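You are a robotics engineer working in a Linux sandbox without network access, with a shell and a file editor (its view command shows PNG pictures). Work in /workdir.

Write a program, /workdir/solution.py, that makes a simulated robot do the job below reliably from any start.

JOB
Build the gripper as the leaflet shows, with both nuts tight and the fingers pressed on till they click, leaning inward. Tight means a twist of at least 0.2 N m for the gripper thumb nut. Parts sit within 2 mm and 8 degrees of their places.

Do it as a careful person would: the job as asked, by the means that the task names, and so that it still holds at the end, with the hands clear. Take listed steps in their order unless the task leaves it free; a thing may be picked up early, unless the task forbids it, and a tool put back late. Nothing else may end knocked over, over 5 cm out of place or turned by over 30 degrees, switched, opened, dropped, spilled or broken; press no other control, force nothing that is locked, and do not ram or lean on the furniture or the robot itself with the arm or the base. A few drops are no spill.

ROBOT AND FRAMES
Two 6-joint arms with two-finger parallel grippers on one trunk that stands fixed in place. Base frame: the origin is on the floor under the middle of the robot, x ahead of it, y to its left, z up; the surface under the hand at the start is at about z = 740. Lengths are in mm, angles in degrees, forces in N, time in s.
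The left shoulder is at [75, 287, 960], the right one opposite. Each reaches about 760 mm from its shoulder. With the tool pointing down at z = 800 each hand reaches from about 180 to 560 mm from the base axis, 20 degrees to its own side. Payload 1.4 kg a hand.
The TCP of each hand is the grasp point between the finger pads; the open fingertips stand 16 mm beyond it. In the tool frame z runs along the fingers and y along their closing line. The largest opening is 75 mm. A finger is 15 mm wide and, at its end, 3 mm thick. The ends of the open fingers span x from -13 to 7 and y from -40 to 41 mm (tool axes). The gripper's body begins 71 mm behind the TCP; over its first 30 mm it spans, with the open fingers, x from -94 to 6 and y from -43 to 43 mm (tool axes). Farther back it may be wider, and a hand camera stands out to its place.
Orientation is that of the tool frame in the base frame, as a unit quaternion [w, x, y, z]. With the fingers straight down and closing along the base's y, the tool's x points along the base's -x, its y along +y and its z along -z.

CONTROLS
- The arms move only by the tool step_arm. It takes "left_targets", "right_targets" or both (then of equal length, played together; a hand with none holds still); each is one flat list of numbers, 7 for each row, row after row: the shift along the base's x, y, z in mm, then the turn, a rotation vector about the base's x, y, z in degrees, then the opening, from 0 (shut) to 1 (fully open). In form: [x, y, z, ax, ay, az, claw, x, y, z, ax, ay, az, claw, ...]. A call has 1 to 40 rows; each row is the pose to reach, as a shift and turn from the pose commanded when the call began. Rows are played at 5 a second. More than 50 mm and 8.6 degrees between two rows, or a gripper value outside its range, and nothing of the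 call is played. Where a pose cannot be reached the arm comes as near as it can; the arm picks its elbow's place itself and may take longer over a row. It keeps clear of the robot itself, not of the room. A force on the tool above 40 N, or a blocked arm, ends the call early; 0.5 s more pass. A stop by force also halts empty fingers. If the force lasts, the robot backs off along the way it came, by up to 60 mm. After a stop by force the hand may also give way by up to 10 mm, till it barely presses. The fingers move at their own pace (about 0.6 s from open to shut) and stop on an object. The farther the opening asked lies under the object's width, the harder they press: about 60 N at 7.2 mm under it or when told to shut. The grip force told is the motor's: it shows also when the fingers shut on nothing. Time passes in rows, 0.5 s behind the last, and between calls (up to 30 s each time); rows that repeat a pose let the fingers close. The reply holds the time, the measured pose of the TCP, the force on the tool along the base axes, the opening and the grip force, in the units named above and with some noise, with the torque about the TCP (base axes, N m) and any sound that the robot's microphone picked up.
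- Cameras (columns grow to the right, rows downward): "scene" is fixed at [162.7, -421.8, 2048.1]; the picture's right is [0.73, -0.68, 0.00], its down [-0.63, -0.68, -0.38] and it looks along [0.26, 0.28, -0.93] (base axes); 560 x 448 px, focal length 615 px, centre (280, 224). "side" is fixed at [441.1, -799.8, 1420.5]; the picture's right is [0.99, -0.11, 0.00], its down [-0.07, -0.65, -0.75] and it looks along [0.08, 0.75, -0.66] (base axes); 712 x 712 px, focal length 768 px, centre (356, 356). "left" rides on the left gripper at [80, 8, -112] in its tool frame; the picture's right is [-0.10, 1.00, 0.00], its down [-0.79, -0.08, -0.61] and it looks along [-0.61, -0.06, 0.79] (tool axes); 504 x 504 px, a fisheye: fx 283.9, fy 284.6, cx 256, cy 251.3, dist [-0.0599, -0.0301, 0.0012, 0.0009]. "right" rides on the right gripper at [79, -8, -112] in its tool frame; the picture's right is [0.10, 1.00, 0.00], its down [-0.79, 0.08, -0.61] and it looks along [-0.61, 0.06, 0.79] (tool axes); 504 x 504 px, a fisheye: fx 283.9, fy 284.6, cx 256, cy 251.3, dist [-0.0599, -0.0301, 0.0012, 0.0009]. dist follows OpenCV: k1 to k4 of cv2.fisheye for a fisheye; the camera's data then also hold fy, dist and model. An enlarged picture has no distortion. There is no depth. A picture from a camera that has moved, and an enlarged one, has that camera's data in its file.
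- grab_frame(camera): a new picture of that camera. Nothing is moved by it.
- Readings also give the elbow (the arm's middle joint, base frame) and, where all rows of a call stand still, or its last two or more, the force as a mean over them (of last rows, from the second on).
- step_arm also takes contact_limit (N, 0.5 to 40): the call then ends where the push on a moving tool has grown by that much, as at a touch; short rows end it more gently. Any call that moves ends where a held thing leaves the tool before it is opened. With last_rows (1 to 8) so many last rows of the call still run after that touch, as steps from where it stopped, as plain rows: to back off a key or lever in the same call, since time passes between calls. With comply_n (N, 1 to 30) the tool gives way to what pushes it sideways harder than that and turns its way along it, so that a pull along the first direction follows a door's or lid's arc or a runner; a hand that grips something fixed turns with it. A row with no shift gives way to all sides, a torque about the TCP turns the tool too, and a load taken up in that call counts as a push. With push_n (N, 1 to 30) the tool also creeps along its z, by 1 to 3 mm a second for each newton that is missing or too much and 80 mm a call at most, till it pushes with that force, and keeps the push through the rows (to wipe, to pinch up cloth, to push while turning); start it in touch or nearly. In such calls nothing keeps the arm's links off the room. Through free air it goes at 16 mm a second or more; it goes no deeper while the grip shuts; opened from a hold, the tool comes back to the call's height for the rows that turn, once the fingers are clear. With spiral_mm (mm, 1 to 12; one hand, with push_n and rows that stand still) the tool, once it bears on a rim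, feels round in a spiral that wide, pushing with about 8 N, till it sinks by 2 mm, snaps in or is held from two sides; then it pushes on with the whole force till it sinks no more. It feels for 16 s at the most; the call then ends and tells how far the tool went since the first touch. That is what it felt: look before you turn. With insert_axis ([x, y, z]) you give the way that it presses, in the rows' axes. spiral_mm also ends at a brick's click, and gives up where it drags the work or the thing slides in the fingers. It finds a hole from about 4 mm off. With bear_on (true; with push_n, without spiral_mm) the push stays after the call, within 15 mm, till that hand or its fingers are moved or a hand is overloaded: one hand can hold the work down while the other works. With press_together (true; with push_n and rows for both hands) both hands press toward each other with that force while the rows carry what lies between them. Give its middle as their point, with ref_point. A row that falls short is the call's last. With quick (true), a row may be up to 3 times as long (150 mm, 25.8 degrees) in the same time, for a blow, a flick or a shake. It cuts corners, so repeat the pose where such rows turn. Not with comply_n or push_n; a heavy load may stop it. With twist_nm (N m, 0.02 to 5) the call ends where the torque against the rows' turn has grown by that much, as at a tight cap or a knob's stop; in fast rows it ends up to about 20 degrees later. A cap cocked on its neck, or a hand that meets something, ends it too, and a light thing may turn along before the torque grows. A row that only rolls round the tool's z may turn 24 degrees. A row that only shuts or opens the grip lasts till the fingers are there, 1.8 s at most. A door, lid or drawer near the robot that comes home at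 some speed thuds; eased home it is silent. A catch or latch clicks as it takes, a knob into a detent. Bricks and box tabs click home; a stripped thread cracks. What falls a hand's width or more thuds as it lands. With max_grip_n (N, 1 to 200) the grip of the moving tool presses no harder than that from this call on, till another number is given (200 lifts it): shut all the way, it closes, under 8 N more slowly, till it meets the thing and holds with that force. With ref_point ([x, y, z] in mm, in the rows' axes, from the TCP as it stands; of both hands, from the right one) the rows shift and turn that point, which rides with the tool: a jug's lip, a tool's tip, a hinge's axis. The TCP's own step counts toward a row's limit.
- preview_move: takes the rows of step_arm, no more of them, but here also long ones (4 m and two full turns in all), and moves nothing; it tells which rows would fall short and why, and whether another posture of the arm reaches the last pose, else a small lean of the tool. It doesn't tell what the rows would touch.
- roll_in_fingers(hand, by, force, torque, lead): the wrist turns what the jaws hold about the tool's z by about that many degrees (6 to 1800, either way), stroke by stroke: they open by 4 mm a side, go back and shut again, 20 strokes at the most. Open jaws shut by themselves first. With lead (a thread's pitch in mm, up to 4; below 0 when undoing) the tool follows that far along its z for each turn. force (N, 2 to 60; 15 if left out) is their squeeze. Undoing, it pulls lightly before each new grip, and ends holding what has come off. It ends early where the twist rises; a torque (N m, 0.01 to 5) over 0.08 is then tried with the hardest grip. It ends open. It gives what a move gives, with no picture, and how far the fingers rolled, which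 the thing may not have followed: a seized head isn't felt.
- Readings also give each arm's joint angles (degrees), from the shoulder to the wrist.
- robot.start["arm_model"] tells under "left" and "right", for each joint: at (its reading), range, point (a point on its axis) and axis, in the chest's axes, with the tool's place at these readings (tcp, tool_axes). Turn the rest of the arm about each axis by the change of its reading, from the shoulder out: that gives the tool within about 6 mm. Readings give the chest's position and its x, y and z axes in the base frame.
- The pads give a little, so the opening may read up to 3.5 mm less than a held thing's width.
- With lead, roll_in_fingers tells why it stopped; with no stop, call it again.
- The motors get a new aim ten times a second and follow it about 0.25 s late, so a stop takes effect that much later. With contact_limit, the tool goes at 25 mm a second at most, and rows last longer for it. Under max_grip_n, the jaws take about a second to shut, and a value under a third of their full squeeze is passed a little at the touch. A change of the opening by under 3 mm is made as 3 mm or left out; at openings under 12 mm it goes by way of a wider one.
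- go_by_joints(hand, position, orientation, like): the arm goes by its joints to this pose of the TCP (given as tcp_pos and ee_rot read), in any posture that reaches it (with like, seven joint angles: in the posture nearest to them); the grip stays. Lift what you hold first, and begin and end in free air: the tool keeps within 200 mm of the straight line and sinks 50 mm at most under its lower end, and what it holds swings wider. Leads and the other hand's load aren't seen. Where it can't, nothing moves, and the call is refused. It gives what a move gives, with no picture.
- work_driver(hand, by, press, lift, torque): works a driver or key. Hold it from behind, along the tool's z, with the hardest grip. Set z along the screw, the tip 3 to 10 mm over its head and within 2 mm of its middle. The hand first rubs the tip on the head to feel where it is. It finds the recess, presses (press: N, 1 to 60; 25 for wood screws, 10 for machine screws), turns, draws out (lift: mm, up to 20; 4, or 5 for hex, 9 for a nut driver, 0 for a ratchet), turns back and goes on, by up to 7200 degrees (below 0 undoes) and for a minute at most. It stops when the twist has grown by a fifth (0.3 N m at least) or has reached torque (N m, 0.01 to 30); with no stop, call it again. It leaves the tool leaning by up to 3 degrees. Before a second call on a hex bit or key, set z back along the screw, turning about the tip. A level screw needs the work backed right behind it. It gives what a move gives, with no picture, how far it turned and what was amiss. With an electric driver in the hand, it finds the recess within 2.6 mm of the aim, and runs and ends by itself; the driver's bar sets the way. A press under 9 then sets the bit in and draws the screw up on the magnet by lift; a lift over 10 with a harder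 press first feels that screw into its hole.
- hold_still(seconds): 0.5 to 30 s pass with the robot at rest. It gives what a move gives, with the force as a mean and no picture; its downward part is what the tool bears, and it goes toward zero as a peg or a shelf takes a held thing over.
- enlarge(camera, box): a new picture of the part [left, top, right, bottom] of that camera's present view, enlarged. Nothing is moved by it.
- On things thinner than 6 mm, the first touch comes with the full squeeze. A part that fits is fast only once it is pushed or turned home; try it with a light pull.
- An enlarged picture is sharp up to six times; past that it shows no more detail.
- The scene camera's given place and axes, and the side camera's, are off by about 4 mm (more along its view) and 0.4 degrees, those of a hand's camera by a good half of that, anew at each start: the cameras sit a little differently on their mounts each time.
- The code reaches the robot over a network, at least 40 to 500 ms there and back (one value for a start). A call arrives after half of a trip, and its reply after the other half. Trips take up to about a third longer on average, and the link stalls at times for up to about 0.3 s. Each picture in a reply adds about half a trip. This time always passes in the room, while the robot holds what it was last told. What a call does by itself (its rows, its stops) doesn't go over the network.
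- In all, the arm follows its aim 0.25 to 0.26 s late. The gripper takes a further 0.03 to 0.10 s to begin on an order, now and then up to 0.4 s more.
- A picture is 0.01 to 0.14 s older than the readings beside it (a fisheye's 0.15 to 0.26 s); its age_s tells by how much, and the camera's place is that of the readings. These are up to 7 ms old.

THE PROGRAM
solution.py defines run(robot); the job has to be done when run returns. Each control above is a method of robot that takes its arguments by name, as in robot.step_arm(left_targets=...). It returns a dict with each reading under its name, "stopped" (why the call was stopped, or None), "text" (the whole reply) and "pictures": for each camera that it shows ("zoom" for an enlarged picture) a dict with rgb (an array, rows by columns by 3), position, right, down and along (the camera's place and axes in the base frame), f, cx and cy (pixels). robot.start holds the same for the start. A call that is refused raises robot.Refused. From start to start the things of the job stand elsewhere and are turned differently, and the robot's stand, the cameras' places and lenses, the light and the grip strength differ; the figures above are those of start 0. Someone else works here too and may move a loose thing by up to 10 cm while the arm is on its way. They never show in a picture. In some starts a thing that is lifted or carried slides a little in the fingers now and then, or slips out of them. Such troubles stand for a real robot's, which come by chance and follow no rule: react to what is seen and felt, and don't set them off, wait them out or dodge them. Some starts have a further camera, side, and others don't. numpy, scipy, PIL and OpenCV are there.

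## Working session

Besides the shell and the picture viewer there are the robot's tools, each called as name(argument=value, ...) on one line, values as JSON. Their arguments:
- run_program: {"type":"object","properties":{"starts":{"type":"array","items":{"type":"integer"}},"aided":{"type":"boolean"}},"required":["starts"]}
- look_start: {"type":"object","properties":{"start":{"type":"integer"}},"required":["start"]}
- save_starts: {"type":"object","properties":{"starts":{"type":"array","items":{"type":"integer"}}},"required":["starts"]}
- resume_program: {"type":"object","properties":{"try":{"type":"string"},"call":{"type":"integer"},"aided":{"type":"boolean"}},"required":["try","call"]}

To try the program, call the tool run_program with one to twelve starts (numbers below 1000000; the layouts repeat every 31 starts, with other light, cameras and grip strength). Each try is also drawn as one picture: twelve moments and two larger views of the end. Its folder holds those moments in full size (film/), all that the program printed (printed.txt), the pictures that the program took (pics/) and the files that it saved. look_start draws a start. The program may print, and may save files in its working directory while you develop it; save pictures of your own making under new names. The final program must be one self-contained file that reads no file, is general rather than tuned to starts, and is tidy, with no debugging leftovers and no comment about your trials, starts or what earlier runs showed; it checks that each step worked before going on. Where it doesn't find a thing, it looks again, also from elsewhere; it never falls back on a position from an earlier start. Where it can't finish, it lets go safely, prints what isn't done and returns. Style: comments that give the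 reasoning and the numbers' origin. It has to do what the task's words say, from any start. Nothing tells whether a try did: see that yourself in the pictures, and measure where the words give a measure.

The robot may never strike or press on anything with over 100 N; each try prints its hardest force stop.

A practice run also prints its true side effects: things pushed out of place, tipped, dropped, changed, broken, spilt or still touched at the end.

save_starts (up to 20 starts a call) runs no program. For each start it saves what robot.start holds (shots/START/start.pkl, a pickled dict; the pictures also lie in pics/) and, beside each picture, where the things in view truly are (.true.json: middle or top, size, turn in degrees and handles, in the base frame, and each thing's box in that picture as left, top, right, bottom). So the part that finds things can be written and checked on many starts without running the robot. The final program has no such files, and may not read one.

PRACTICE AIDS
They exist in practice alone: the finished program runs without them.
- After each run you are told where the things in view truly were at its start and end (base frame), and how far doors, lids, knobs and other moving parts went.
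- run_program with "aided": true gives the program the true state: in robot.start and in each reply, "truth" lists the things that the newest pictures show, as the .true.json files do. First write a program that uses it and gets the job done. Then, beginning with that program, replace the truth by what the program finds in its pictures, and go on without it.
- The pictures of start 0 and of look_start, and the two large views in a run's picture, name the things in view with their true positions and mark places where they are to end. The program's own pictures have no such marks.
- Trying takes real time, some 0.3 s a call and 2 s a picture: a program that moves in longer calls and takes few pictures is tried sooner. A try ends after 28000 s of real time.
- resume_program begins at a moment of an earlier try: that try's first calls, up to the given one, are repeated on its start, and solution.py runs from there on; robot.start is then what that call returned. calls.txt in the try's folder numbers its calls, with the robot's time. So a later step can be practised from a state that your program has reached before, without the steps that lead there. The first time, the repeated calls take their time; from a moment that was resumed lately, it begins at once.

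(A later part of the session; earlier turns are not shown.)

```bash
cd /workdir; ls; wc -l src/*.py; cat src/a_geom.py src/b_shape.py src/c_view.py
```

```text
__pycache__
an1.py
an10.py
an11.py
an2.py
an3.py
an4.py
an5.py
an6.py
an7.py
an8.py
an9.py
cal11.pkl
cal38.pkl
dev.py
devarm.py
dimfit.py
dims1.py
dims2.py
dims3.py
dims4.py
dims5.py
dims6.py
jl.py
jp.py
kin0.py
lg.sh
lv.sh
mont.py
o1.txt
o2.txt
ov.sh
pics
rect_leaf.py
runs
shots
solution.py
src
start0
t1.py
t2.py
t3.py
t4.py
t5.py
t6.py
t7.py
t8.py
truth.py
vz.py
vz2.py
  102 src/a_geom.py
  190 src/b_shape.py
  231 src/c_view.py
   93 src/d_parts.py
   79 src/e_kin.py
   86 src/f_belief.py
  304 src/g_arm.py
   99 src/h_grasp.py
  127 src/i_scene.py
  191 src/j_plan.py
  248 src/k_skill.py
   52 src/l_find.py
  187 src/m_job.py
 1989 total
from itertools import product

import cv2
import numpy as np
from scipy.linalg import block_diag
from scipy.spatial import ConvexHull
from scipy.spatial.transform import Rotation

# ---------------------------------------------------------------------------------------------
# Rigid poses: 4 x 4 matrices in mm. Angles are in degrees wherever they are written down.
# ---------------------------------------------------------------------------------------------
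X, Y, Z = np.eye(3)


def rot(vector):
    """The turn about a vector by its length in degrees."""
    return cv2.Rodrigues(np.radians(np.asarray(vector, float)))[0]


def rotvec(matrix):
    return np.degrees(Rotation.from_matrix(matrix[:3, :3]).as_rotvec())


def pose(place=(0, 0, 0), turn=None):
    out = np.eye(4)
    out[:3, 3] = place
    if turn is not None:
        out[:3, :3] = turn
    return out


def level(x, y, z, yaw=0.0):
    return pose((x, y, z), rot(Z * yaw))


def inv(p):
    return pose(-p[:3, :3].T @ p[:3, 3], p[:3, :3].T)


def apply(p, points):
    return np.asarray(points, float) @ p[:3, :3].T + p[:3, 3]


def shifted(p, by):
    return pose(p[:3, 3] + by, p[:3, :3])


def turned(p, vector, about):
    """The pose after a turn about a point."""
    turn = rot(vector)
    return pose(about + turn @ (p[:3, 3] - about), turn @ p[:3, :3])


def norm(v):
    return float(np.linalg.norm(v))


def unit(v):
    return v / np.maximum(np.linalg.norm(v, axis=-1, keepdims=True), 1e-12)


def wrap(angle, period=360.0):
    return (angle + period / 2) % period - period / 2


def yaw_of(p):
    return float(np.degrees(np.arctan2(p[1, 0], p[0, 0])))


def angle_between(a, b):
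    return float(np.degrees(np.arccos(np.clip(unit(a) @ unit(b), -1, 1))))


def gap(a, b):
    """From pose a to pose b: the shift (mm) and the turn (degrees), in the outer frame's axes."""
    return np.r_[b[:3, 3] - a[:3, 3], rotvec(b[:3, :3] @ a[:3, :3].T)]


def moved(p, by):
    """The reverse of gap."""
    return pose(p[:3, 3] + by[:3], rot(by[3:]) @ p[:3, :3])


def displaced(by, about=np.zeros(3)):
    """The motion that turns by by[3:] about a point and then shifts by by[:3]."""
    turn = rot(by[3:])
    return pose(by[:3] + about - turn @ about, turn)


def carried(p):
    """Maps a small displacement of the frame p, in its own axes, to the outer frame's."""
    out = np.zeros((6, 6))
    out[:3, :3] = out[3:, 3:] = p[:3, :3]
    out[:3, 3:] = np.radians(np.cross(p[:3, 3], p[:3, :3].T)).T
    return out


def doubts(*sigmas):
    """The covariance of independent errors."""
    return np.diag(np.square(np.array(sigmas, float)))


from a_geom import *
# ---------------------------------------------------------------------------------------------
# Shapes: convex prisms, less convex holes. A shape knows its edges, to be fitted to pictures,
# and its volume, to tell what it hides and what it would touch.
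# ---------------------------------------------------------------------------------------------
class Solid:
    """The convex hull of some corners."""

    def __init__(self, corners):
        self.corners = np.array(corners, float)
        planes = np.unique(np.round(ConvexHull(self.corners).equations, 5), axis=0)
        self.normals, self.offsets = planes[:, :3], -planes[:, 3]

    def depth(self, points):
        """How far points lie inside; negative outside."""
        return np.min(self.offsets - points @ self.normals.T, -1)

    def crossing(self, start, ways, grow):
        """Where the rays start + t * ways enter and leave the solid, grown by so many mm."""
        rate = ways @ self.normals.T
        rate = np.where(np.abs(rate) < 1e-9, 1e-9, rate)
        t = (self.offsets + grow - self.normals @ start) / rate
        return np.where(rate < 0, t, -np.inf).max(1), np.where(rate > 0, t, np.inf).min(1)

    def edges(self, pitch):
        """Rows of [point, tangent, normal, other normal, radius, side]. side is +-1 for the two
        outlines of a cylinder, whose point lies on the axis, and 0 for a true edge."""
        on_face = np.abs(self.corners @ self.normals.T - self.offsets) < 0.01
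        rows = []
        for i, j in zip(*np.triu_indices(len(self.corners), 1)):
            faces = self.normals[on_face[i] & on_face[j]]
            if len(faces) == 2:
                rows += edge_rows(self.corners[i], self.corners[j], *faces, pitch)
        return np.array(rows)


def edge_rows(a, b, n1, n2, pitch, radius=0.0, side=0):
    count = max(1, int(round(norm(b - a) / pitch + 0.01)))
    return [np.r_[a + s * (b - a), unit(b - a), n1, n2, radius, side]
            for s in (np.arange(count) + 0.5) / count]


class Prism(Solid):
    """A convex outline (counter-clockwise) drawn out from z0 to z1.

    corner and fillet are the radii of its upright and of its level edges; frame places it."""

    def __init__(self, outline, z0, z1, corner=0.0, fillet=0.0, frame=np.eye(4), is_round=False):
        super().__init__(apply(frame, [[*p, z] for z in (z0, z1) for p in outline]))
        self.outline, self.z0, self.z1 = np.array(outline, float), z0, z1
        self.corner, self.fillet, self.frame, self.is_round = corner, fillet, frame, is_round

    def edges(self, pitch):
        ring = np.c_[self.outline, np.zeros(len(self.outline))]
        sides = np.cross(unit(np.roll(ring, -1, 0) - ring), Z)
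        low, high = Z * (self.z0 + self.fillet), Z * (self.z1 - self.fillet)
        rows = []
        for i, (a, b, n) in enumerate(zip(ring, np.roll(ring, -1, 0), sides)):
            trim = unit(b - a) * self.corner
            for z, up in ((self.z0, -Z), (self.z1, Z)):
                rows += edge_rows(a + trim + Z * z, b - trim + Z * z, n, up, pitch, self.fillet)
            if not self.is_round:
                rows += edge_rows(a + low, a + high, sides[i - 1], n, pitch, self.corner)
        if self.is_round:
            middle = ring.mean(0)
            radius = sides[0] @ (ring[0] - middle)
            for side in (-1, 1):
                rows += edge_rows(middle + low, middle + high, X, X, pitch, radius, side)
        rows = np.array(rows)
        rows[:, :3] = apply(self.frame, rows[:, :3])
        rows[:, 3:12] = (rows[:, 3:12].reshape(-1, 3) @ self.frame[:3, :3].T).reshape(-1, 9)
        return rows


def box(x0, x1, y0, y1, z0, z1, corner=0.0, fillet=0.0, frame=np.eye(4)):
    return Prism([[x0, y0], [x1, y0], [x1, y1], [x0, y1]], z0, z1, corner, fillet, frame)


def cylinder(x, y, diameter, z0, z1, fillet=0.0):
    count = int(np.clip(2 * diameter, 16, 40))
    angles = np.arange(count) * 2 * np.pi / count
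    radius = diameter / 2 / np.cos(np.pi / count)
    outline = np.c_[x + radius * np.cos(angles), y + radius * np.sin(angles)]
    return Prism(outline, z0, z1, 0.0, fillet, is_round=True)


class Shape:
    """seams are prisms whose level edges show as lines on a flat face."""

    def __init__(self, solids, holes=(), seams=(), pitch=2.0):
        self.solids, self.holes = list(solids), list(holes)
        self.corners = np.vstack([s.corners for s in self.solids])
        self.middle = (self.corners.min(0) + self.corners.max(0)) / 2
        self.half = np.ptp(self.corners, axis=0) / 2
        self.radius = np.linalg.norm(self.corners - self.middle, axis=1).max()
        rows = np.vstack([p.edges(pitch) for p in self.solids + self.holes])
        of_hole = np.arange(len(rows)) >= sum(len(p.edges(pitch)) for p in self.solids)
        # Round a true edge, matter fills clearly more or clearly less than half of a small circle.
        angles = np.radians(np.arange(2.5, 360, 5))
        across = np.cross(rows[:, 3:6], rows[:, 6:9])
        probes = rows[:, None, :3] + 0.2 * (np.cos(angles)[:, None] * rows[:, None, 6:9]
                                            + np.sin(angles)[:, None] * across[:, None])
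        filled = self.contains(probes).mean(1)
        is_outline = rows[:, 13] != 0
        keep = np.where(is_outline, ~of_hole, (np.abs(filled - 0.5) > 0.04) & (filled % 1 > 0))
        sharp = ~is_outline & (of_hole | (filled > 0.5))
        rows[sharp, 12] = 0
        rows = np.c_[rows, sharp][keep]
        for seam in seams:
            lines = seam.edges(pitch)
            lines = lines[np.abs(lines[:, 9:12] @ seam.frame[:3, 2]) > 0.9]
            rows = np.vstack([rows, np.c_[lines, np.ones(len(lines))]])
        self.points, self.tangents, self.n1, self.n2 = np.split(rows[:, :12], 4, 1)
        self.radii, self.side, self.sharp = rows[:, 12], rows[:, 13], rows[:, 14] > 0
        self.skin = self.points[self.side == 0]
        # A hole's walls are those of its faces that have matter behind them.
        self.walls = []
        for hole in self.holes:
            middle = hole.corners.mean(0)
            behind = middle + hole.normals * (hole.offsets - hole.normals @ middle + 0.2)[:, None]
            is_wall = self.contains(behind)
            self.walls.append((hole.normals[is_wall], hole.offsets[is_wall]))

    def contains(self, points):
        inside = np.any([s.depth(points) > 0 for s in self.solids], 0)
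        for hole in self.holes:
            inside &= hole.depth(points) < 0
        return inside

    def distance(self, points):
        """How far points lie outside, at least; negative inside."""
        outside = np.min([-s.depth(points) for s in self.solids], 0)
        for normals, offsets in self.walls:
            outside = np.maximum(outside, np.min(offsets - points @ normals.T, -1))
        return outside

    def hides(self, eye, points, grow=-0.3):
        """Which of the points can't be seen from the eye; both are in the shape's frame."""
        ways = points - eye
        hidden = np.zeros(len(points), bool)
        to_middle = self.middle - eye
        near = np.linalg.norm(np.cross(unit(ways), to_middle), axis=1) < self.radius + grow + 1
        if not near.any():
            return hidden
        ways = ways[near]
        voids = [hole.crossing(eye, ways, max(grow, 0) + 0.3) for hole in self.holes]
        for solid in self.solids:
            enter, leave = solid.crossing(eye, ways, grow)
            enter, leave = np.maximum(enter, 0), np.minimum(leave, 1)
            blocked = enter < leave
            for void_enter, void_leave in voids:
                blocked &= (enter < void_enter) | (leave > void_leave)
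            hidden[near] |= blocked
        return hidden

    def edge_points(self, eye):
        """Where each edge shows to an eye, where it would if not rounded, and if it faces the eye."""
        view = unit(eye - self.points)
        facing1, facing2 = np.sum(view * self.n1, 1), np.sum(view * self.n2, 1)
        grazing = unit(np.cross(self.tangents, view))
        outward = unit(self.n1 + self.n2)
        is_round = self.side != 0
        sign = np.where(is_round, self.side, np.sign(np.sum(grazing * outward, 1)))
        is_outline = is_round | ((facing1 > 0) != (facing2 > 0))
        # A rounded edge is a cylinder: its outline lies where the view grazes it.
        to_axis = outward / np.sum(outward * self.n1, 1, keepdims=True) * ~is_round[:, None]
        way = np.where(is_outline[:, None], grazing * sign[:, None], outward)
        points = self.points + self.radii[:, None] * (way - to_axis)
        # Within the outline, a well rounded edge shows only as a gleam, whose place shifts.
        faces = is_round | self.sharp | ((np.maximum(facing1, facing2) > 0.02)
                                         & (is_outline | (self.radii < 1.1)))
        return points, np.where(is_round[:, None], points, self.points), faces


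def clearance(these, those, enough=10.0):
    """The least gap between two lists of (shape, pose), or enough if it is wider."""
    least = enough
    for a, at_a in these:
        for b, at_b in those:
            b_in_a = inv(at_a) @ at_b
            if norm(apply(b_in_a, b.middle) - a.middle) > a.radius + b.radius + least:
                continue
            for one, other, place in ((a, b, b_in_a), (b, a, inv(b_in_a))):
                points = apply(place, other.skin)
                points = points[np.all(np.abs(points - one.middle) < one.half + least, 1)]
                if len(points):
                    least = min(least, one.distance(points).min())
    return least


from b_shape import *
# ---------------------------------------------------------------------------------------------
# Pictures, and the fit of shapes to the edges in them
# ---------------------------------------------------------------------------------------------
class Picture:
    """A picture with its lens. Points are given to it in the camera's frame (right, down, along)."""

    def __init__(self, data):
        self.rgb = np.asarray(data["rgb"])
        self.size = np.array(self.rgb.shape[1::-1])
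        axes = np.c_[data["right"], data["down"], data["along"]]
        self.told = pose(data["position"], Rotation.from_matrix(axes).as_matrix())
        self.focal = np.array([data["f"], data.get("fy", data["f"])], float)
        # The given centre counts from the picture's corner, pixel numbers from a pixel's middle.
        self.centre = np.array([data["cx"], data["cy"]], float) - 0.5
        self.dist = data.get("dist")
        self.is_fisheye = data.get("model") == "fisheye"
        self._tones, self._maps = None, {}

    def project(self, points):
        flat = points[..., :2] / np.maximum(points[..., 2:], 1e-3)
        if self.is_fisheye:
            radius = np.maximum(np.linalg.norm(flat, axis=-1, keepdims=True), 1e-9)
            angle = np.arctan(radius)
            flat = flat / radius * angle * np.polyval([*self.dist[::-1], 1], angle ** 2)
        return flat * self.focal + self.centre

    def shows(self, pixels, margin=3):
        inside = np.all((pixels >= margin) & (pixels <= self.size - 1 - margin), -1)
        if self.is_fisheye:      # its picture is round
            inside &= np.linalg.norm((pixels - self.centre) / self.focal, axis=-1) < 0.9
        return inside

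    def rays(self, pixels):
        """For a picture without distortion."""
        flat = (np.asarray(pixels, float) - self.centre) / self.focal
        return np.concatenate([flat, np.ones_like(flat[..., :1])], -1)

    @property
    def tones(self):
        """Brightness and two colour differences. The offset of 25 keeps the grain of dark parts
        down where a slope is taken as a share of the brightness."""
        if self._tones is None:
            r, g, b = cv2.split(self.rgb.astype(np.float32))
            tones = cv2.merge([(r + g + b) / 3 + 25, 0.8 * (r - g), 0.8 * (b - g)])
            self._tones = cv2.GaussianBlur(tones, (0, 0), 0.7)
        return self._tones

    def edge_maps(self, shrink):
        """For eight directions, how sure an edge across it is (0 to 1), in the shrunk picture."""
        if shrink not in self._maps:
            small = cv2.resize(self.tones, None, fx=1 / shrink, fy=1 / shrink,
                               interpolation=cv2.INTER_AREA)
            gx, gy = (cv2.Sobel(small, cv2.CV_32F, *d, scale=1 / 8) for d in ((1, 0), (0, 1)))
            xx, xy, yy = ((a * b).sum(2) / small[..., 0] ** 2
                          for a, b in ((gx, gx), (gx, gy), (gy, gy)))
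            maps = []
            for angle in np.arange(8) * np.pi / 8:
                c, s = np.float32(np.cos(angle)), np.float32(np.sin(angle))
                across = np.sqrt(np.maximum(c * c * xx + 2 * c * s * xy + s * s * yy, 0))
                along = np.sqrt(np.maximum(s * s * xx - 2 * c * s * xy + c * c * yy, 0))
                step = np.maximum(across - 1.5 * along, 0)
                sure = step ** 2 / (step ** 2 + 0.02 ** 2)
                # Less what is usual round there: a patch full of edges matches nothing in special.
                maps.append(cv2.GaussianBlur(sure, (0, 0), 0.7) - 0.7 * cv2.blur(sure, (11, 11)))
            self._maps[shrink] = np.array(maps)
        return self._maps[shrink]

    def find_edges(self, pixels, normals, reach):
        """The peaks of the colour's slope along each normal, within reach pixels:
        their offsets and strengths (0 to 1), both of shape (points, candidates)."""
        steps = np.arange(-reach - 2, reach + 3, dtype=np.float32)
        tangents = normals[:, ::-1] * [1, -1]
        profile = 0
        for aside in (-1.5, 0, 1.5):
            at = (pixels + aside * tangents)[:, None] + steps[:, None] * normals[:, None]
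            profile = profile + cv2.remap(self.tones, at.astype(np.float32), None, cv2.INTER_LINEAR,
                                          borderMode=cv2.BORDER_REPLICATE) / 3
        slope = np.linalg.norm(profile[:, 2:] - profile[:, :-2], axis=2) / 2
        before, here, after = slope[:, :-2], slope[:, 1:-1], slope[:, 2:]
        is_peak = (here > before) & (here >= after)
        offsets = steps[2:-2] + 0.5 * (before - after) / np.minimum(before - 2 * here + after, -1e-6)
        here = here / profile[:, 2:-2, 0]
        strengths = here ** 2 / (here ** 2 + 0.015 ** 2) * (0.6 + 0.4 * here / (here + 0.08))
        return np.where(is_peak, offsets, 0), strengths * is_peak


class Edges:
    """The edges of some shapes that a picture should show.

    parts is a list of (shape, pose) in one frame, which lies at where in the camera's frame.
    screens, in the camera's frame, only hide; they are grown by margin, being less sure."""

    def __init__(self, picture, where, parts, screens=(), margin=1.0, most=500):
        eye = inv(where)[:3, 3]
        found = []
        for number, (shape, place) in enumerate(parts):
            points, keen, faces = shape.edge_points(apply(inv(place), eye))
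            found.append(np.c_[apply(place, points), shape.tangents @ place[:3, :3].T,
                               apply(place, keen), np.full(len(points), number),
                               np.arange(len(points))][faces])
        found = np.vstack(found)
        ahead = apply(where, found[:, :3])
        found = found[picture.shows(picture.project(ahead)) & (ahead[:, 2] > 20)
                      & (unit(ahead)[:, 2] > 0.35)]
        found = found[np.linspace(0, len(found) - 1, min(len(found), 2 * most)).astype(int)]
        self.in_frame = len(found)
        for group, frame, grow in ((parts, np.eye(4), -0.3), (screens, where, margin)):
            for shape, place in group:
                back = inv(place) @ frame
                found = found[~shape.hides(apply(back, eye), apply(back, found[:, 6:9]), grow)]
        # An edge seen nearly end on gives no direction.
        found = found[np.abs(np.sum(unit(found[:, :3] - eye) * found[:, 3:6], 1)) < 0.97]
        self.picture, self.points, self.tangents = picture, found[:, :3], found[:, 3:6]
        self.part, self.index = found[:, 9], found[:, 10]

    def __len__(self):
        return len(self.points)

    def project(self, where):
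        """Their pixels and their normals in the picture."""
        pixels = self.picture.project(apply(where, self.points))
        along = self.picture.project(apply(where, self.points + 0.1 * self.tangents)) - pixels
        return pixels, unit(along[:, ::-1] * [1, -1])

    def rates(self, where, normals, about):
        """Pixels along the normals for each mm and degree that the shapes move in their frame."""
        pixels = self.picture.project(apply(where, self.points))
        per_mm = np.stack([np.sum((self.picture.project(apply(where, self.points + 0.01 * axis))
                                   - pixels) * normals, 1) / 0.01 for axis in (X, Y, Z)], 1)
        return np.c_[per_mm, np.radians(np.cross(self.points - about, per_mm))]

    def match(self, where, spread):
        """For each edge, the offset in pixels to the picture's edge that is likely the same,
        when they are some spread pixels apart, and how much to trust it (0 to 1)."""
        pixels, normals = self.project(where)
        offsets, strengths = self.picture.find_edges(pixels, normals, int(np.ceil(2.5 * spread)))
        odds = strengths * np.exp(-0.5 * (offsets / spread) ** 2)
        total = odds.sum(1)
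        offset = (odds * offsets).sum(1) / np.maximum(total, 1e-9)
        return offset, total / (total + 0.15), odds.max(1), normals

    def shift_scores(self, where, shrink, reach):
        """How well the edges match at each shift of up to reach pixels of the shrunk picture."""
        pixels, normals = self.project(where)
        maps = np.pad(self.picture.edge_maps(shrink), ((0, 0), (reach, reach), (reach, reach)))
        cells = np.round((pixels + 0.5) / shrink - 0.5).astype(int)
        cells = np.clip(cells, 0, np.array(maps.shape[:0:-1]) - 2 * reach - 1)
        channels = np.round(np.arctan2(normals[:, 1], normals[:, 0]) / (np.pi / 8)).astype(int) % 8
        windows = np.lib.stride_tricks.sliding_window_view(maps, (2 * reach + 1,) * 2, (1, 2))
        return windows[channels, cells[:, 1], cells[:, 0]].mean(0)


class Fit:
    """A pose found in pictures. quality (0 to 1) is the share of its edges that were found."""

    def __init__(self, where, offset, information, quality, count):
        self.where, self.offset, self.information = where, offset, information
        self.quality, self.count = quality, count


def refine(pictures, where, parts, screens, doubt, about, offset=np.zeros(6), spreads=(4, 3, 2, 1.3)):
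    """Pulls the parts onto the pictures' edges. The pictures are of one camera at one place.

    doubt is the 6 x 6 covariance of the parts' displacement from where, about that point."""
    prior = np.linalg.inv(doubt)
    information, quality = np.zeros((6, 6)), np.zeros(1)
    for number, spread in enumerate(spreads):
        if number in (0, len(spreads) - 1):
            now = where @ displaced(offset, about)
            seen = [e for e in (Edges(p, now, parts, screens) for p in pictures) if len(e) >= 6]
        for _ in range(2 if seen else 0):
            now = where @ displaced(offset, about)
            information, pull, quality = np.zeros((6, 6)), np.zeros(6), []
            for edges in seen:
                miss, trust, sure, normals = edges.match(now, spread)
                rates = edges.rates(now, normals, about)
                # Neighbours on an edge share their errors, so many points count as some 60.
                trust = trust * min(1.0, 60 / len(edges)) / (0.4 * spread) ** 2
                information += rates.T @ (rates * trust[:, None])
                pull += rates.T @ (miss * trust)
                quality.append(sure)
            offset = offset + 1.2 * np.linalg.solve(information + prior, pull - prior @ offset)
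            quality = np.concatenate(quality)
    return Fit(where @ displaced(offset, about), offset, information, float(quality.mean()),
               len(quality))


def locate(pictures, where, parts, screens, doubt, about, tries=3):
    """Like refine, but first searches all that the doubt allows, in the first picture."""
    picture = pictures[0]
    edges = Edges(picture, where, parts, screens, most=150)
    if len(edges) < 6:
        return Fit(where, np.zeros(6), np.zeros((6, 6)), 0.0, 0)
    # What each of six independent one-sigma displacements does in the picture: a shift of the
    # whole, which is searched at once, and a rest, whose largest two ways are tried step by step.
    root = np.linalg.cholesky(doubt)
    flow = np.stack([edges.rates(where, np.tile(axis, (len(edges), 1)), about) @ root
                     for axis in np.eye(2)], 1)
    shift = flow.mean(0)
    unshift = shift.T @ np.linalg.inv(shift @ shift.T + 0.25 * np.eye(2))
    rest = (flow @ (np.eye(6) - unshift @ shift)).reshape(-1, 6) / np.sqrt(len(edges))
    _, sizes, ways = np.linalg.svd(rest, full_matrices=False)
    pixels, _ = edges.project(where)
    span = 3 * np.linalg.norm(shift, axis=1).max()
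    shrink = int(np.clip(round(max(span / 30, np.ptp(pixels, axis=0).max() / 110)), 1, 5))
    reach = int(np.clip(span / shrink + 2, 3, 45))
    cells = np.stack(np.meshgrid(*[np.arange(-reach, reach + 1)] * 2), -1) * shrink
    counts = [int(min(limit, 2.6 * size / (1.3 * shrink))) for size, limit in zip(sizes, (6, 2))]
    peaks = []
    for a in np.arange(-counts[0], counts[0] + 1) * 2.6 / (counts[0] + 0.5):
        for b in np.arange(-counts[1], counts[1] + 1) * 2.6 / (counts[1] + 0.5):
            base = (np.eye(6) - unshift @ shift) @ (a * ways[0] + b * ways[1])
            sigmas = base + cells @ unshift.T
            scores = edges.shift_scores(where @ displaced(root @ base, about), shrink, reach)
            scores = (scores - 0.004 * np.sum(sigmas ** 2, -1)).astype(np.float32)
            is_peak = scores >= cv2.dilate(scores, np.ones((5, 5)))
            for k in np.argsort(-scores[is_peak])[:2]:
                peaks.append((scores[is_peak][k], sigmas[is_peak][k]))
    peaks.sort(key=lambda peak: -peak[0])
    starts = []
    for score, sigmas in peaks:
        apart = [np.sqrt(np.mean((flow @ (sigmas - other)) ** 2)) for other in starts]
        if len(starts) < tries and score > 0.7 * peaks[0][0] and min(apart, default=99) > 2.5 * shrink:
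            starts.append(sigmas)
    spreads = (2 * shrink + 2, 1.5 * shrink + 1.5, shrink + 1, 2, 1.3)
    fits = [refine(pictures, where, parts, screens, doubt, about, root @ sigmas, spreads)
            for sigmas in starts or [np.zeros(6)]]
    return max(fits, key=lambda fit: fit.quality - 0.003 * fit.offset @ np.linalg.solve(doubt, fit.offset))
```

```bash
cd /workdir; cat src/d_parts.py src/e_kin.py src/f_belief.py
```

```text
from c_view import *
# ---------------------------------------------------------------------------------------------
# The kit. Sizes in mm, measured by fitting these shapes to enlarged pictures of the parts.
# Each frame has z up as the part is built in, with its origin in the part's underside.
# ---------------------------------------------------------------------------------------------
STUD_X = 66.0
TOOTH_PITCH = np.pi * 1.5      # module 1.5: the pinion has 16 teeth and is 27 mm across


def plate(height, holes):
    """The guide frame and the cover share the body's outline and its two stud holes."""
    for_studs = [cylinder(x, 0, 8.8, 0, height) for x in (-STUD_X, STUD_X)]
    return Shape([box(-76, 76, -29, 29, 0, height, 4, 0.3)], holes + for_studs, pitch=3)


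def slider():
    """Its origin lies under the post; the rack runs toward -x."""
    teeth = [Prism([[x - 1.7, 13.87], [x - 0.5, 10.5], [x + 0.5, 10.5], [x + 1.7, 13.87]], 0, 10)
             for x in -9.55 - TOOTH_PITCH * np.arange(9)]
    return Shape([box(-7, 7, -8, 13.87, 0, 10), box(-51, 7, 13.87, 22, 0, 10),
                  box(-6.6, 6.6, -7, 7, 10, 17.8, 0.8, 0.8),
                  box(-5.4, 5.4, -6, 6, 17.8, 30.8, 1, 1)] + teeth, pitch=1.5)


def pinion():
    tooth = [[9.6, -1.55], [13.4, -0.52], [13.4, 0.52], [9.6, 1.55]]
    teeth = [Prism(tooth, 0, 10, frame=level(0, 0, 0, 22.5 * k)) for k in range(16)]
    return Shape([cylinder(0, 0, 20.25, 0, 10)] + teeth, [cylinder(0, 0, 6.3, 0, 10)], pitch=2.5)


def finger():
    """Its origin lies under the socket; it leans toward -x."""
    on_edge = pose(turn=np.c_[X, Z, -Y])
    bend = [[-9, 20], [9, 20], [-2, 36], [-14, 36], [-14, 30]]
    return Shape([box(-9, 9, -10, 10, 0, 20, 0.4, 0.3), Prism(bend, -10, 10, 0, 0.3, on_edge),
                  box(-11, -5, -7, 7, 36, 57, 1, 1)], [box(-5.8, 5.8, -6.4, 6.4, 0, 14)],
                 [box(-9, 9, -10, 10, 14.1, 14.11)], pitch=1.5)


def tip():
    """Ribs stand out of its wide faces, and a groove runs round under its top."""
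    return Shape([box(-6.55, 6.55, -10.5, 10.5, 0, 26, 1.6, 1.6),
                  box(-6.8, 6.8, -8.3, 8.3, 3.5, 23.4, 1.15, 1.15)], [box(-3.3, 3.3, -7.3, 7.3, 0, 22)],
                 [box(-6.55, 6.55, -10.5, 10.5, 22.8, 22.81, 1.6)], pitch=1.5)


SHAPES = {
    "body": Shape([box(-76, 76, -29, 29, 8, 40, 4, 0.3), cylinder(0, 0, 83.8, 0.3, 7.3, 0.8)]
                  + [cylinder(x, 0, 7.85, 40, 88.3, 1.6) for x in (-STUD_X, STUD_X)],
                  [box(-30.4, 10.4, -10.4, 10.4, 16, 40)], pitch=3),
    "servo": Shape([box(-20, 20, -10, 10, 0, 35.7, 1, 1), cylinder(10, 0, 5.8, 35.7, 52, 1.5)],
                   seams=[box(-20.1, 20.1, -10.1, 10.1, 12.3, 24.2, 1)]),
    "spacer": Shape([cylinder(0, 0, 16, 0, 12, 0.5)], [cylinder(0, 0, 8.8, 0, 12)]),
    "frame": plate(16.5, [box(-41, 41, -22.4, 22.4, 6, 16.5), cylinder(0, 0, 9, 0, 6)]),
    "pinion": pinion(),
    "slider": slider(),
    "cover": plate(5.8, [box(x, x + 29.6, -7.5, 7.5, 0, 5.8) for x in (-41.6, 12)]),
    "nut": Shape([cylinder(0, 0, 25.3, 4, 14), cylinder(0, 0, 14, 0, 4)],
                 [cylinder(0, 0, 9.6, 9, 14)]),
    "finger": finger(),
    "tip": tip(),
    "tray": Shape([box(-120, 120, -125, 125, 0, 12, 10, 1)],
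                  [box(-117, 117, -122, 122, 4, 12, 8)], pitch=6),
}

# The robot's hand in its tool frame, measured the same way.
MOST_OPENING = 75.0
JAW_END = 16.0       # the jaws end this far beyond the TCP
PAD_X = -1.0         # the middle of their ends


def jaw(side, sections, pitch):
    """Sections are (z, back x, front x, thickness); the pad lies in y = 0."""
    rings = [[[x, side * y, z] for x in (back, front) for y in (0, thick)]
             for z, back, front, thick in sections]
    return Shape([Solid(a + b) for a, b in zip(rings, rings[1:])], pitch=pitch)


JAW_SECTIONS = [(JAW_END, -5.8, 5.4, 2.65), (-10.6, -26.3, 6.3, 7.4), (-50, -51.7, 6.3, 23.6)]
JAWS = {side: jaw(side, JAW_SECTIONS, 2) for side in (-1, 1)}
JAW_ROOTS = {side: jaw(side, [(-44, -48, 7, 21), (-58, -94, 7, 25), (-71, -94, 7, 25)], 12)
             for side in (-1, 1)}
PALM = Shape([box(-94, 8, -50, 50, -105, -62), box(-94, -10, -34, 34, -200, -105)], pitch=12)
CAMERA_ARM = Shape([box(70, 104, -24, 24, -137, -102), box(-10, 70, -12, 12, -138, -112)], pitch=12)


def hand_shapes(tool, opening):
    """The hand as a list of (shape, pose)."""
    jaws = [(shapes[side], tool @ pose(Y * side * opening / 2))
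            for shapes in (JAWS, JAW_ROOTS) for side in (-1, 1)]
    return jaws + [(PALM, tool), (CAMERA_ARM, tool)]


from d_parts import *
# ---------------------------------------------------------------------------------------------
# The arm's kinematics as its motors read it, from robot.start["arm_model"]
# ---------------------------------------------------------------------------------------------
JOINTS = [0, 1, 3, 4, 5, 6]      # the third of the seven listed joints is fixed


class Chain:
    """Base yaw, three parallel pitch joints, a wrist swing and a roll."""

    def __init__(self, start, hand):
        model = start["arm_model"][hand]
        chest = np.array(start["chest position"], float).round()
        self.at = np.array(model["at"], float)[JOINTS]
        self.limits = np.array(model["range"], float)[JOINTS]
        self.points = np.array(model["point"], float)[JOINTS] + chest
        self.axes = unit(np.array(model["axis"], float)[JOINTS])
        turn = Rotation.from_matrix(np.array(model["tool_axes"]).T).as_matrix()
        self.tool = pose(model["tcp"] + chest, turn)
        self.shoulder = np.r_[self.points[0, :2], self.points[1, 2]]
        self.wrist = self.points[5] + self.axes[5] * (self.axes[5] @ (self.points[4] - self.points[5]))

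    def links(self, q, flaws=np.zeros((7, 6))):
        """The poses of the six links (on their joints, with the base's axes at the start) and of
        the tool. flaws displaces each of them."""
        motion, out = np.eye(4), []
        for j in range(6):
            turn = rot(flaws[j, 3:]) @ rot(self.axes[j] * (q[j] - self.at[j]))
            out.append(motion @ pose(self.points[j] + flaws[j, :3]))
            motion = out[-1] @ pose(-turn @ self.points[j], turn)
        return out + [motion @ self.tool @ displaced(flaws[6])]

    def forward(self, q):
        return self.links(q)[-1]

    def jacobian(self, links, at):
        """How the frame at moves, in its own axes, for each degree of a joint."""
        back = inv(at)
        return np.stack([carried(back @ link)[:, 3:] @ axis
                         for link, axis in zip(links, self.axes)], 1)

    def inverse(self, tools):
        """For one tool pose or many: the joint angles, with the elbow up, and how far the elbow
        is bent (0 where the pose is out of reach)."""
        up, pitch, swing, roll = self.axes[[0, 1, 4, 5]]
        motion = tools @ inv(self.tool)
        wrist = motion[..., :3, :3] @ self.wrist + motion[..., :3, 3] - self.shoulder
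        ahead = np.cross(pitch, Z)
        heading = np.arctan2(wrist[..., 1], wrist[..., 0])
        ahead_now = np.stack([np.cos(heading), np.sin(heading), 0 * heading], -1)
        roll_now = motion[..., :3, :3] @ roll
        aside = np.sum(roll_now * np.cross(Z, ahead_now), -1)
        swung = (np.arcsin(np.clip(aside, -1, 1)) - np.arcsin(roll @ pitch)) \
            * np.sign(np.cross(swing, roll) @ pitch)

        # In the arm's plane, points are complex numbers and a pitch is a factor of length 1.
        def in_plane(v, ahead=ahead):
            return np.sum(v * ahead, -1) - 1j * v[..., 2]

        upper, elbow, lower = (in_plane(p - self.shoulder) for p in self.points[1:4])
        pitched = in_plane(roll_now, ahead_now) / in_plane(roll)
        pitched = pitched / np.maximum(np.abs(pitched), 1e-9)
        span = in_plane(wrist, ahead_now) - pitched * in_plane(self.wrist - self.points[3]) - upper
        a, b = elbow - upper, lower - elbow
        bend = np.arccos(np.clip((np.abs(span) ** 2 - abs(a) ** 2 - abs(b) ** 2)
                                 / (2 * abs(a * b)), -1, 1))
        at_elbow = bend - np.angle(b / a)
        at_shoulder = np.angle(span / (a + b * np.exp(1j * at_elbow)))
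        swing_now = pitched * in_plane(swing)
        swing_now = swing_now.real[..., None] * ahead_now - swing_now.imag[..., None] * Z
        rolled = motion[..., :3, :3] @ swing
        changes = [(heading - np.arctan2(ahead[1], ahead[0])) * up[2], at_shoulder, at_elbow,
                   np.angle(pitched) - at_shoulder - at_elbow, swung,
                   np.arctan2(np.sum(np.cross(swing_now, rolled) * roll_now, -1),
                              np.sum(swing_now * rolled, -1))]
        middle = self.limits.mean(1)
        return wrap(self.at + np.degrees(np.stack(changes, -1)) - middle) + middle, np.degrees(bend)


from e_kin import *
# ---------------------------------------------------------------------------------------------
# What is known only roughly (the arms' flaws, the cameras' mounts, the things' places) is held in
# one extended Kalman filter, so that every picture improves all that it bears on.
# ---------------------------------------------------------------------------------------------
class Belief:
    def __init__(self):
        self.mean, self.cov = np.zeros(0), np.zeros((0, 0))

    def add(self, doubt):
        """Makes room for more unknowns and tells where they are."""
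        first = len(self.mean)
        self.mean, self.cov = np.r_[self.mean, np.zeros(len(doubt))], block_diag(self.cov, doubt)
        return slice(first, len(self.mean))

    def fade(self, span, kept, doubt):
        """Some unknowns have drifted: a share of their values is kept, and doubt is added."""
        kept = np.broadcast_to(kept, len(doubt))
        self.mean[span] *= kept
        self.cov[span] *= kept[:, None]
        self.cov[:, span] *= kept
        self.cov[span, span] += doubt

    def replace(self, span, rates, doubt):
        """Some unknowns give way to new ones, which depend on all the old ones by these rates."""
        shared = rates @ self.cov
        self.cov[span], self.cov[:, span] = shared, shared.T
        self.cov[span, span] = shared @ rates.T + doubt
        self.mean[span] = 0

    def learn(self, relation, noise, fit):
        """Takes in a fit. relation() gives the expected pose in the camera's frame and its rates."""
        before = self.mean.copy()
        for _ in range(3):
            where, rates = relation()
            doubt = rates @ self.cov @ rates.T + noise
            gain = self.cov @ np.linalg.solve(doubt, rates).T
            miss = gap(np.eye(4), inv(where) @ fit.where)
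            self.mean = before + gain @ (miss + rates @ (self.mean - before))
        left = np.linalg.inv(np.linalg.inv(doubt) + fit.information)
        self.cov = self.cov - gain @ (doubt - left) @ gain.T
        self.cov = (self.cov + self.cov.T) / 2


class Frame:
    """A pose that rides with a parent (None: the room) and is known within some doubt."""

    def __init__(self, belief, parent, local, doubt):
        self.belief, self.span = belief, belief.add(doubt)
        self.parent, self.nominal = parent, local

    def put(self, parent, local, doubt):
        self.parent, self.nominal = parent, local
        self.belief.fade(self.span, 0.0, doubt)

    def hand_over(self, parent, place, kept, doubt):
        """It now lies at that place of the room and rides with another parent. kept maps its old
        error against that parent to the new one, and doubt is added, both in the room's axes."""
        axes = carried(pose(turn=place[:3, :3]))
        rates = self.rates(place) - (parent.rates(place) if parent else 0)
        self.belief.replace(self.span, axes.T @ kept @ axes @ rates, axes.T @ doubt @ axes)
        self.parent, self.nominal = parent, inv(parent.pose) @ place if parent else place

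    def in_own_axes(self, doubt, about):
        """A doubt that is given in the room's axes, with its turns about a point of the room."""
        rates = carried(inv(self.pose) @ pose(about))
        return rates @ doubt @ rates.T

    def blur(self, doubt):
        self.belief.fade(self.span, 1.0, doubt)

    @property
    def local(self):
        return self.nominal @ displaced(self.belief.mean[self.span])

    @property
    def pose(self):
        return self.parent.pose @ self.local if self.parent else self.local

    def rates(self, at):
        """How a frame that rides with this one, and now lies at that pose, moves with the unknowns."""
        out = self.parent.rates(at) if self.parent else np.zeros((6, len(self.belief.mean)))
        out[:, self.span] += carried(inv(at) @ self.pose)
        return out
```

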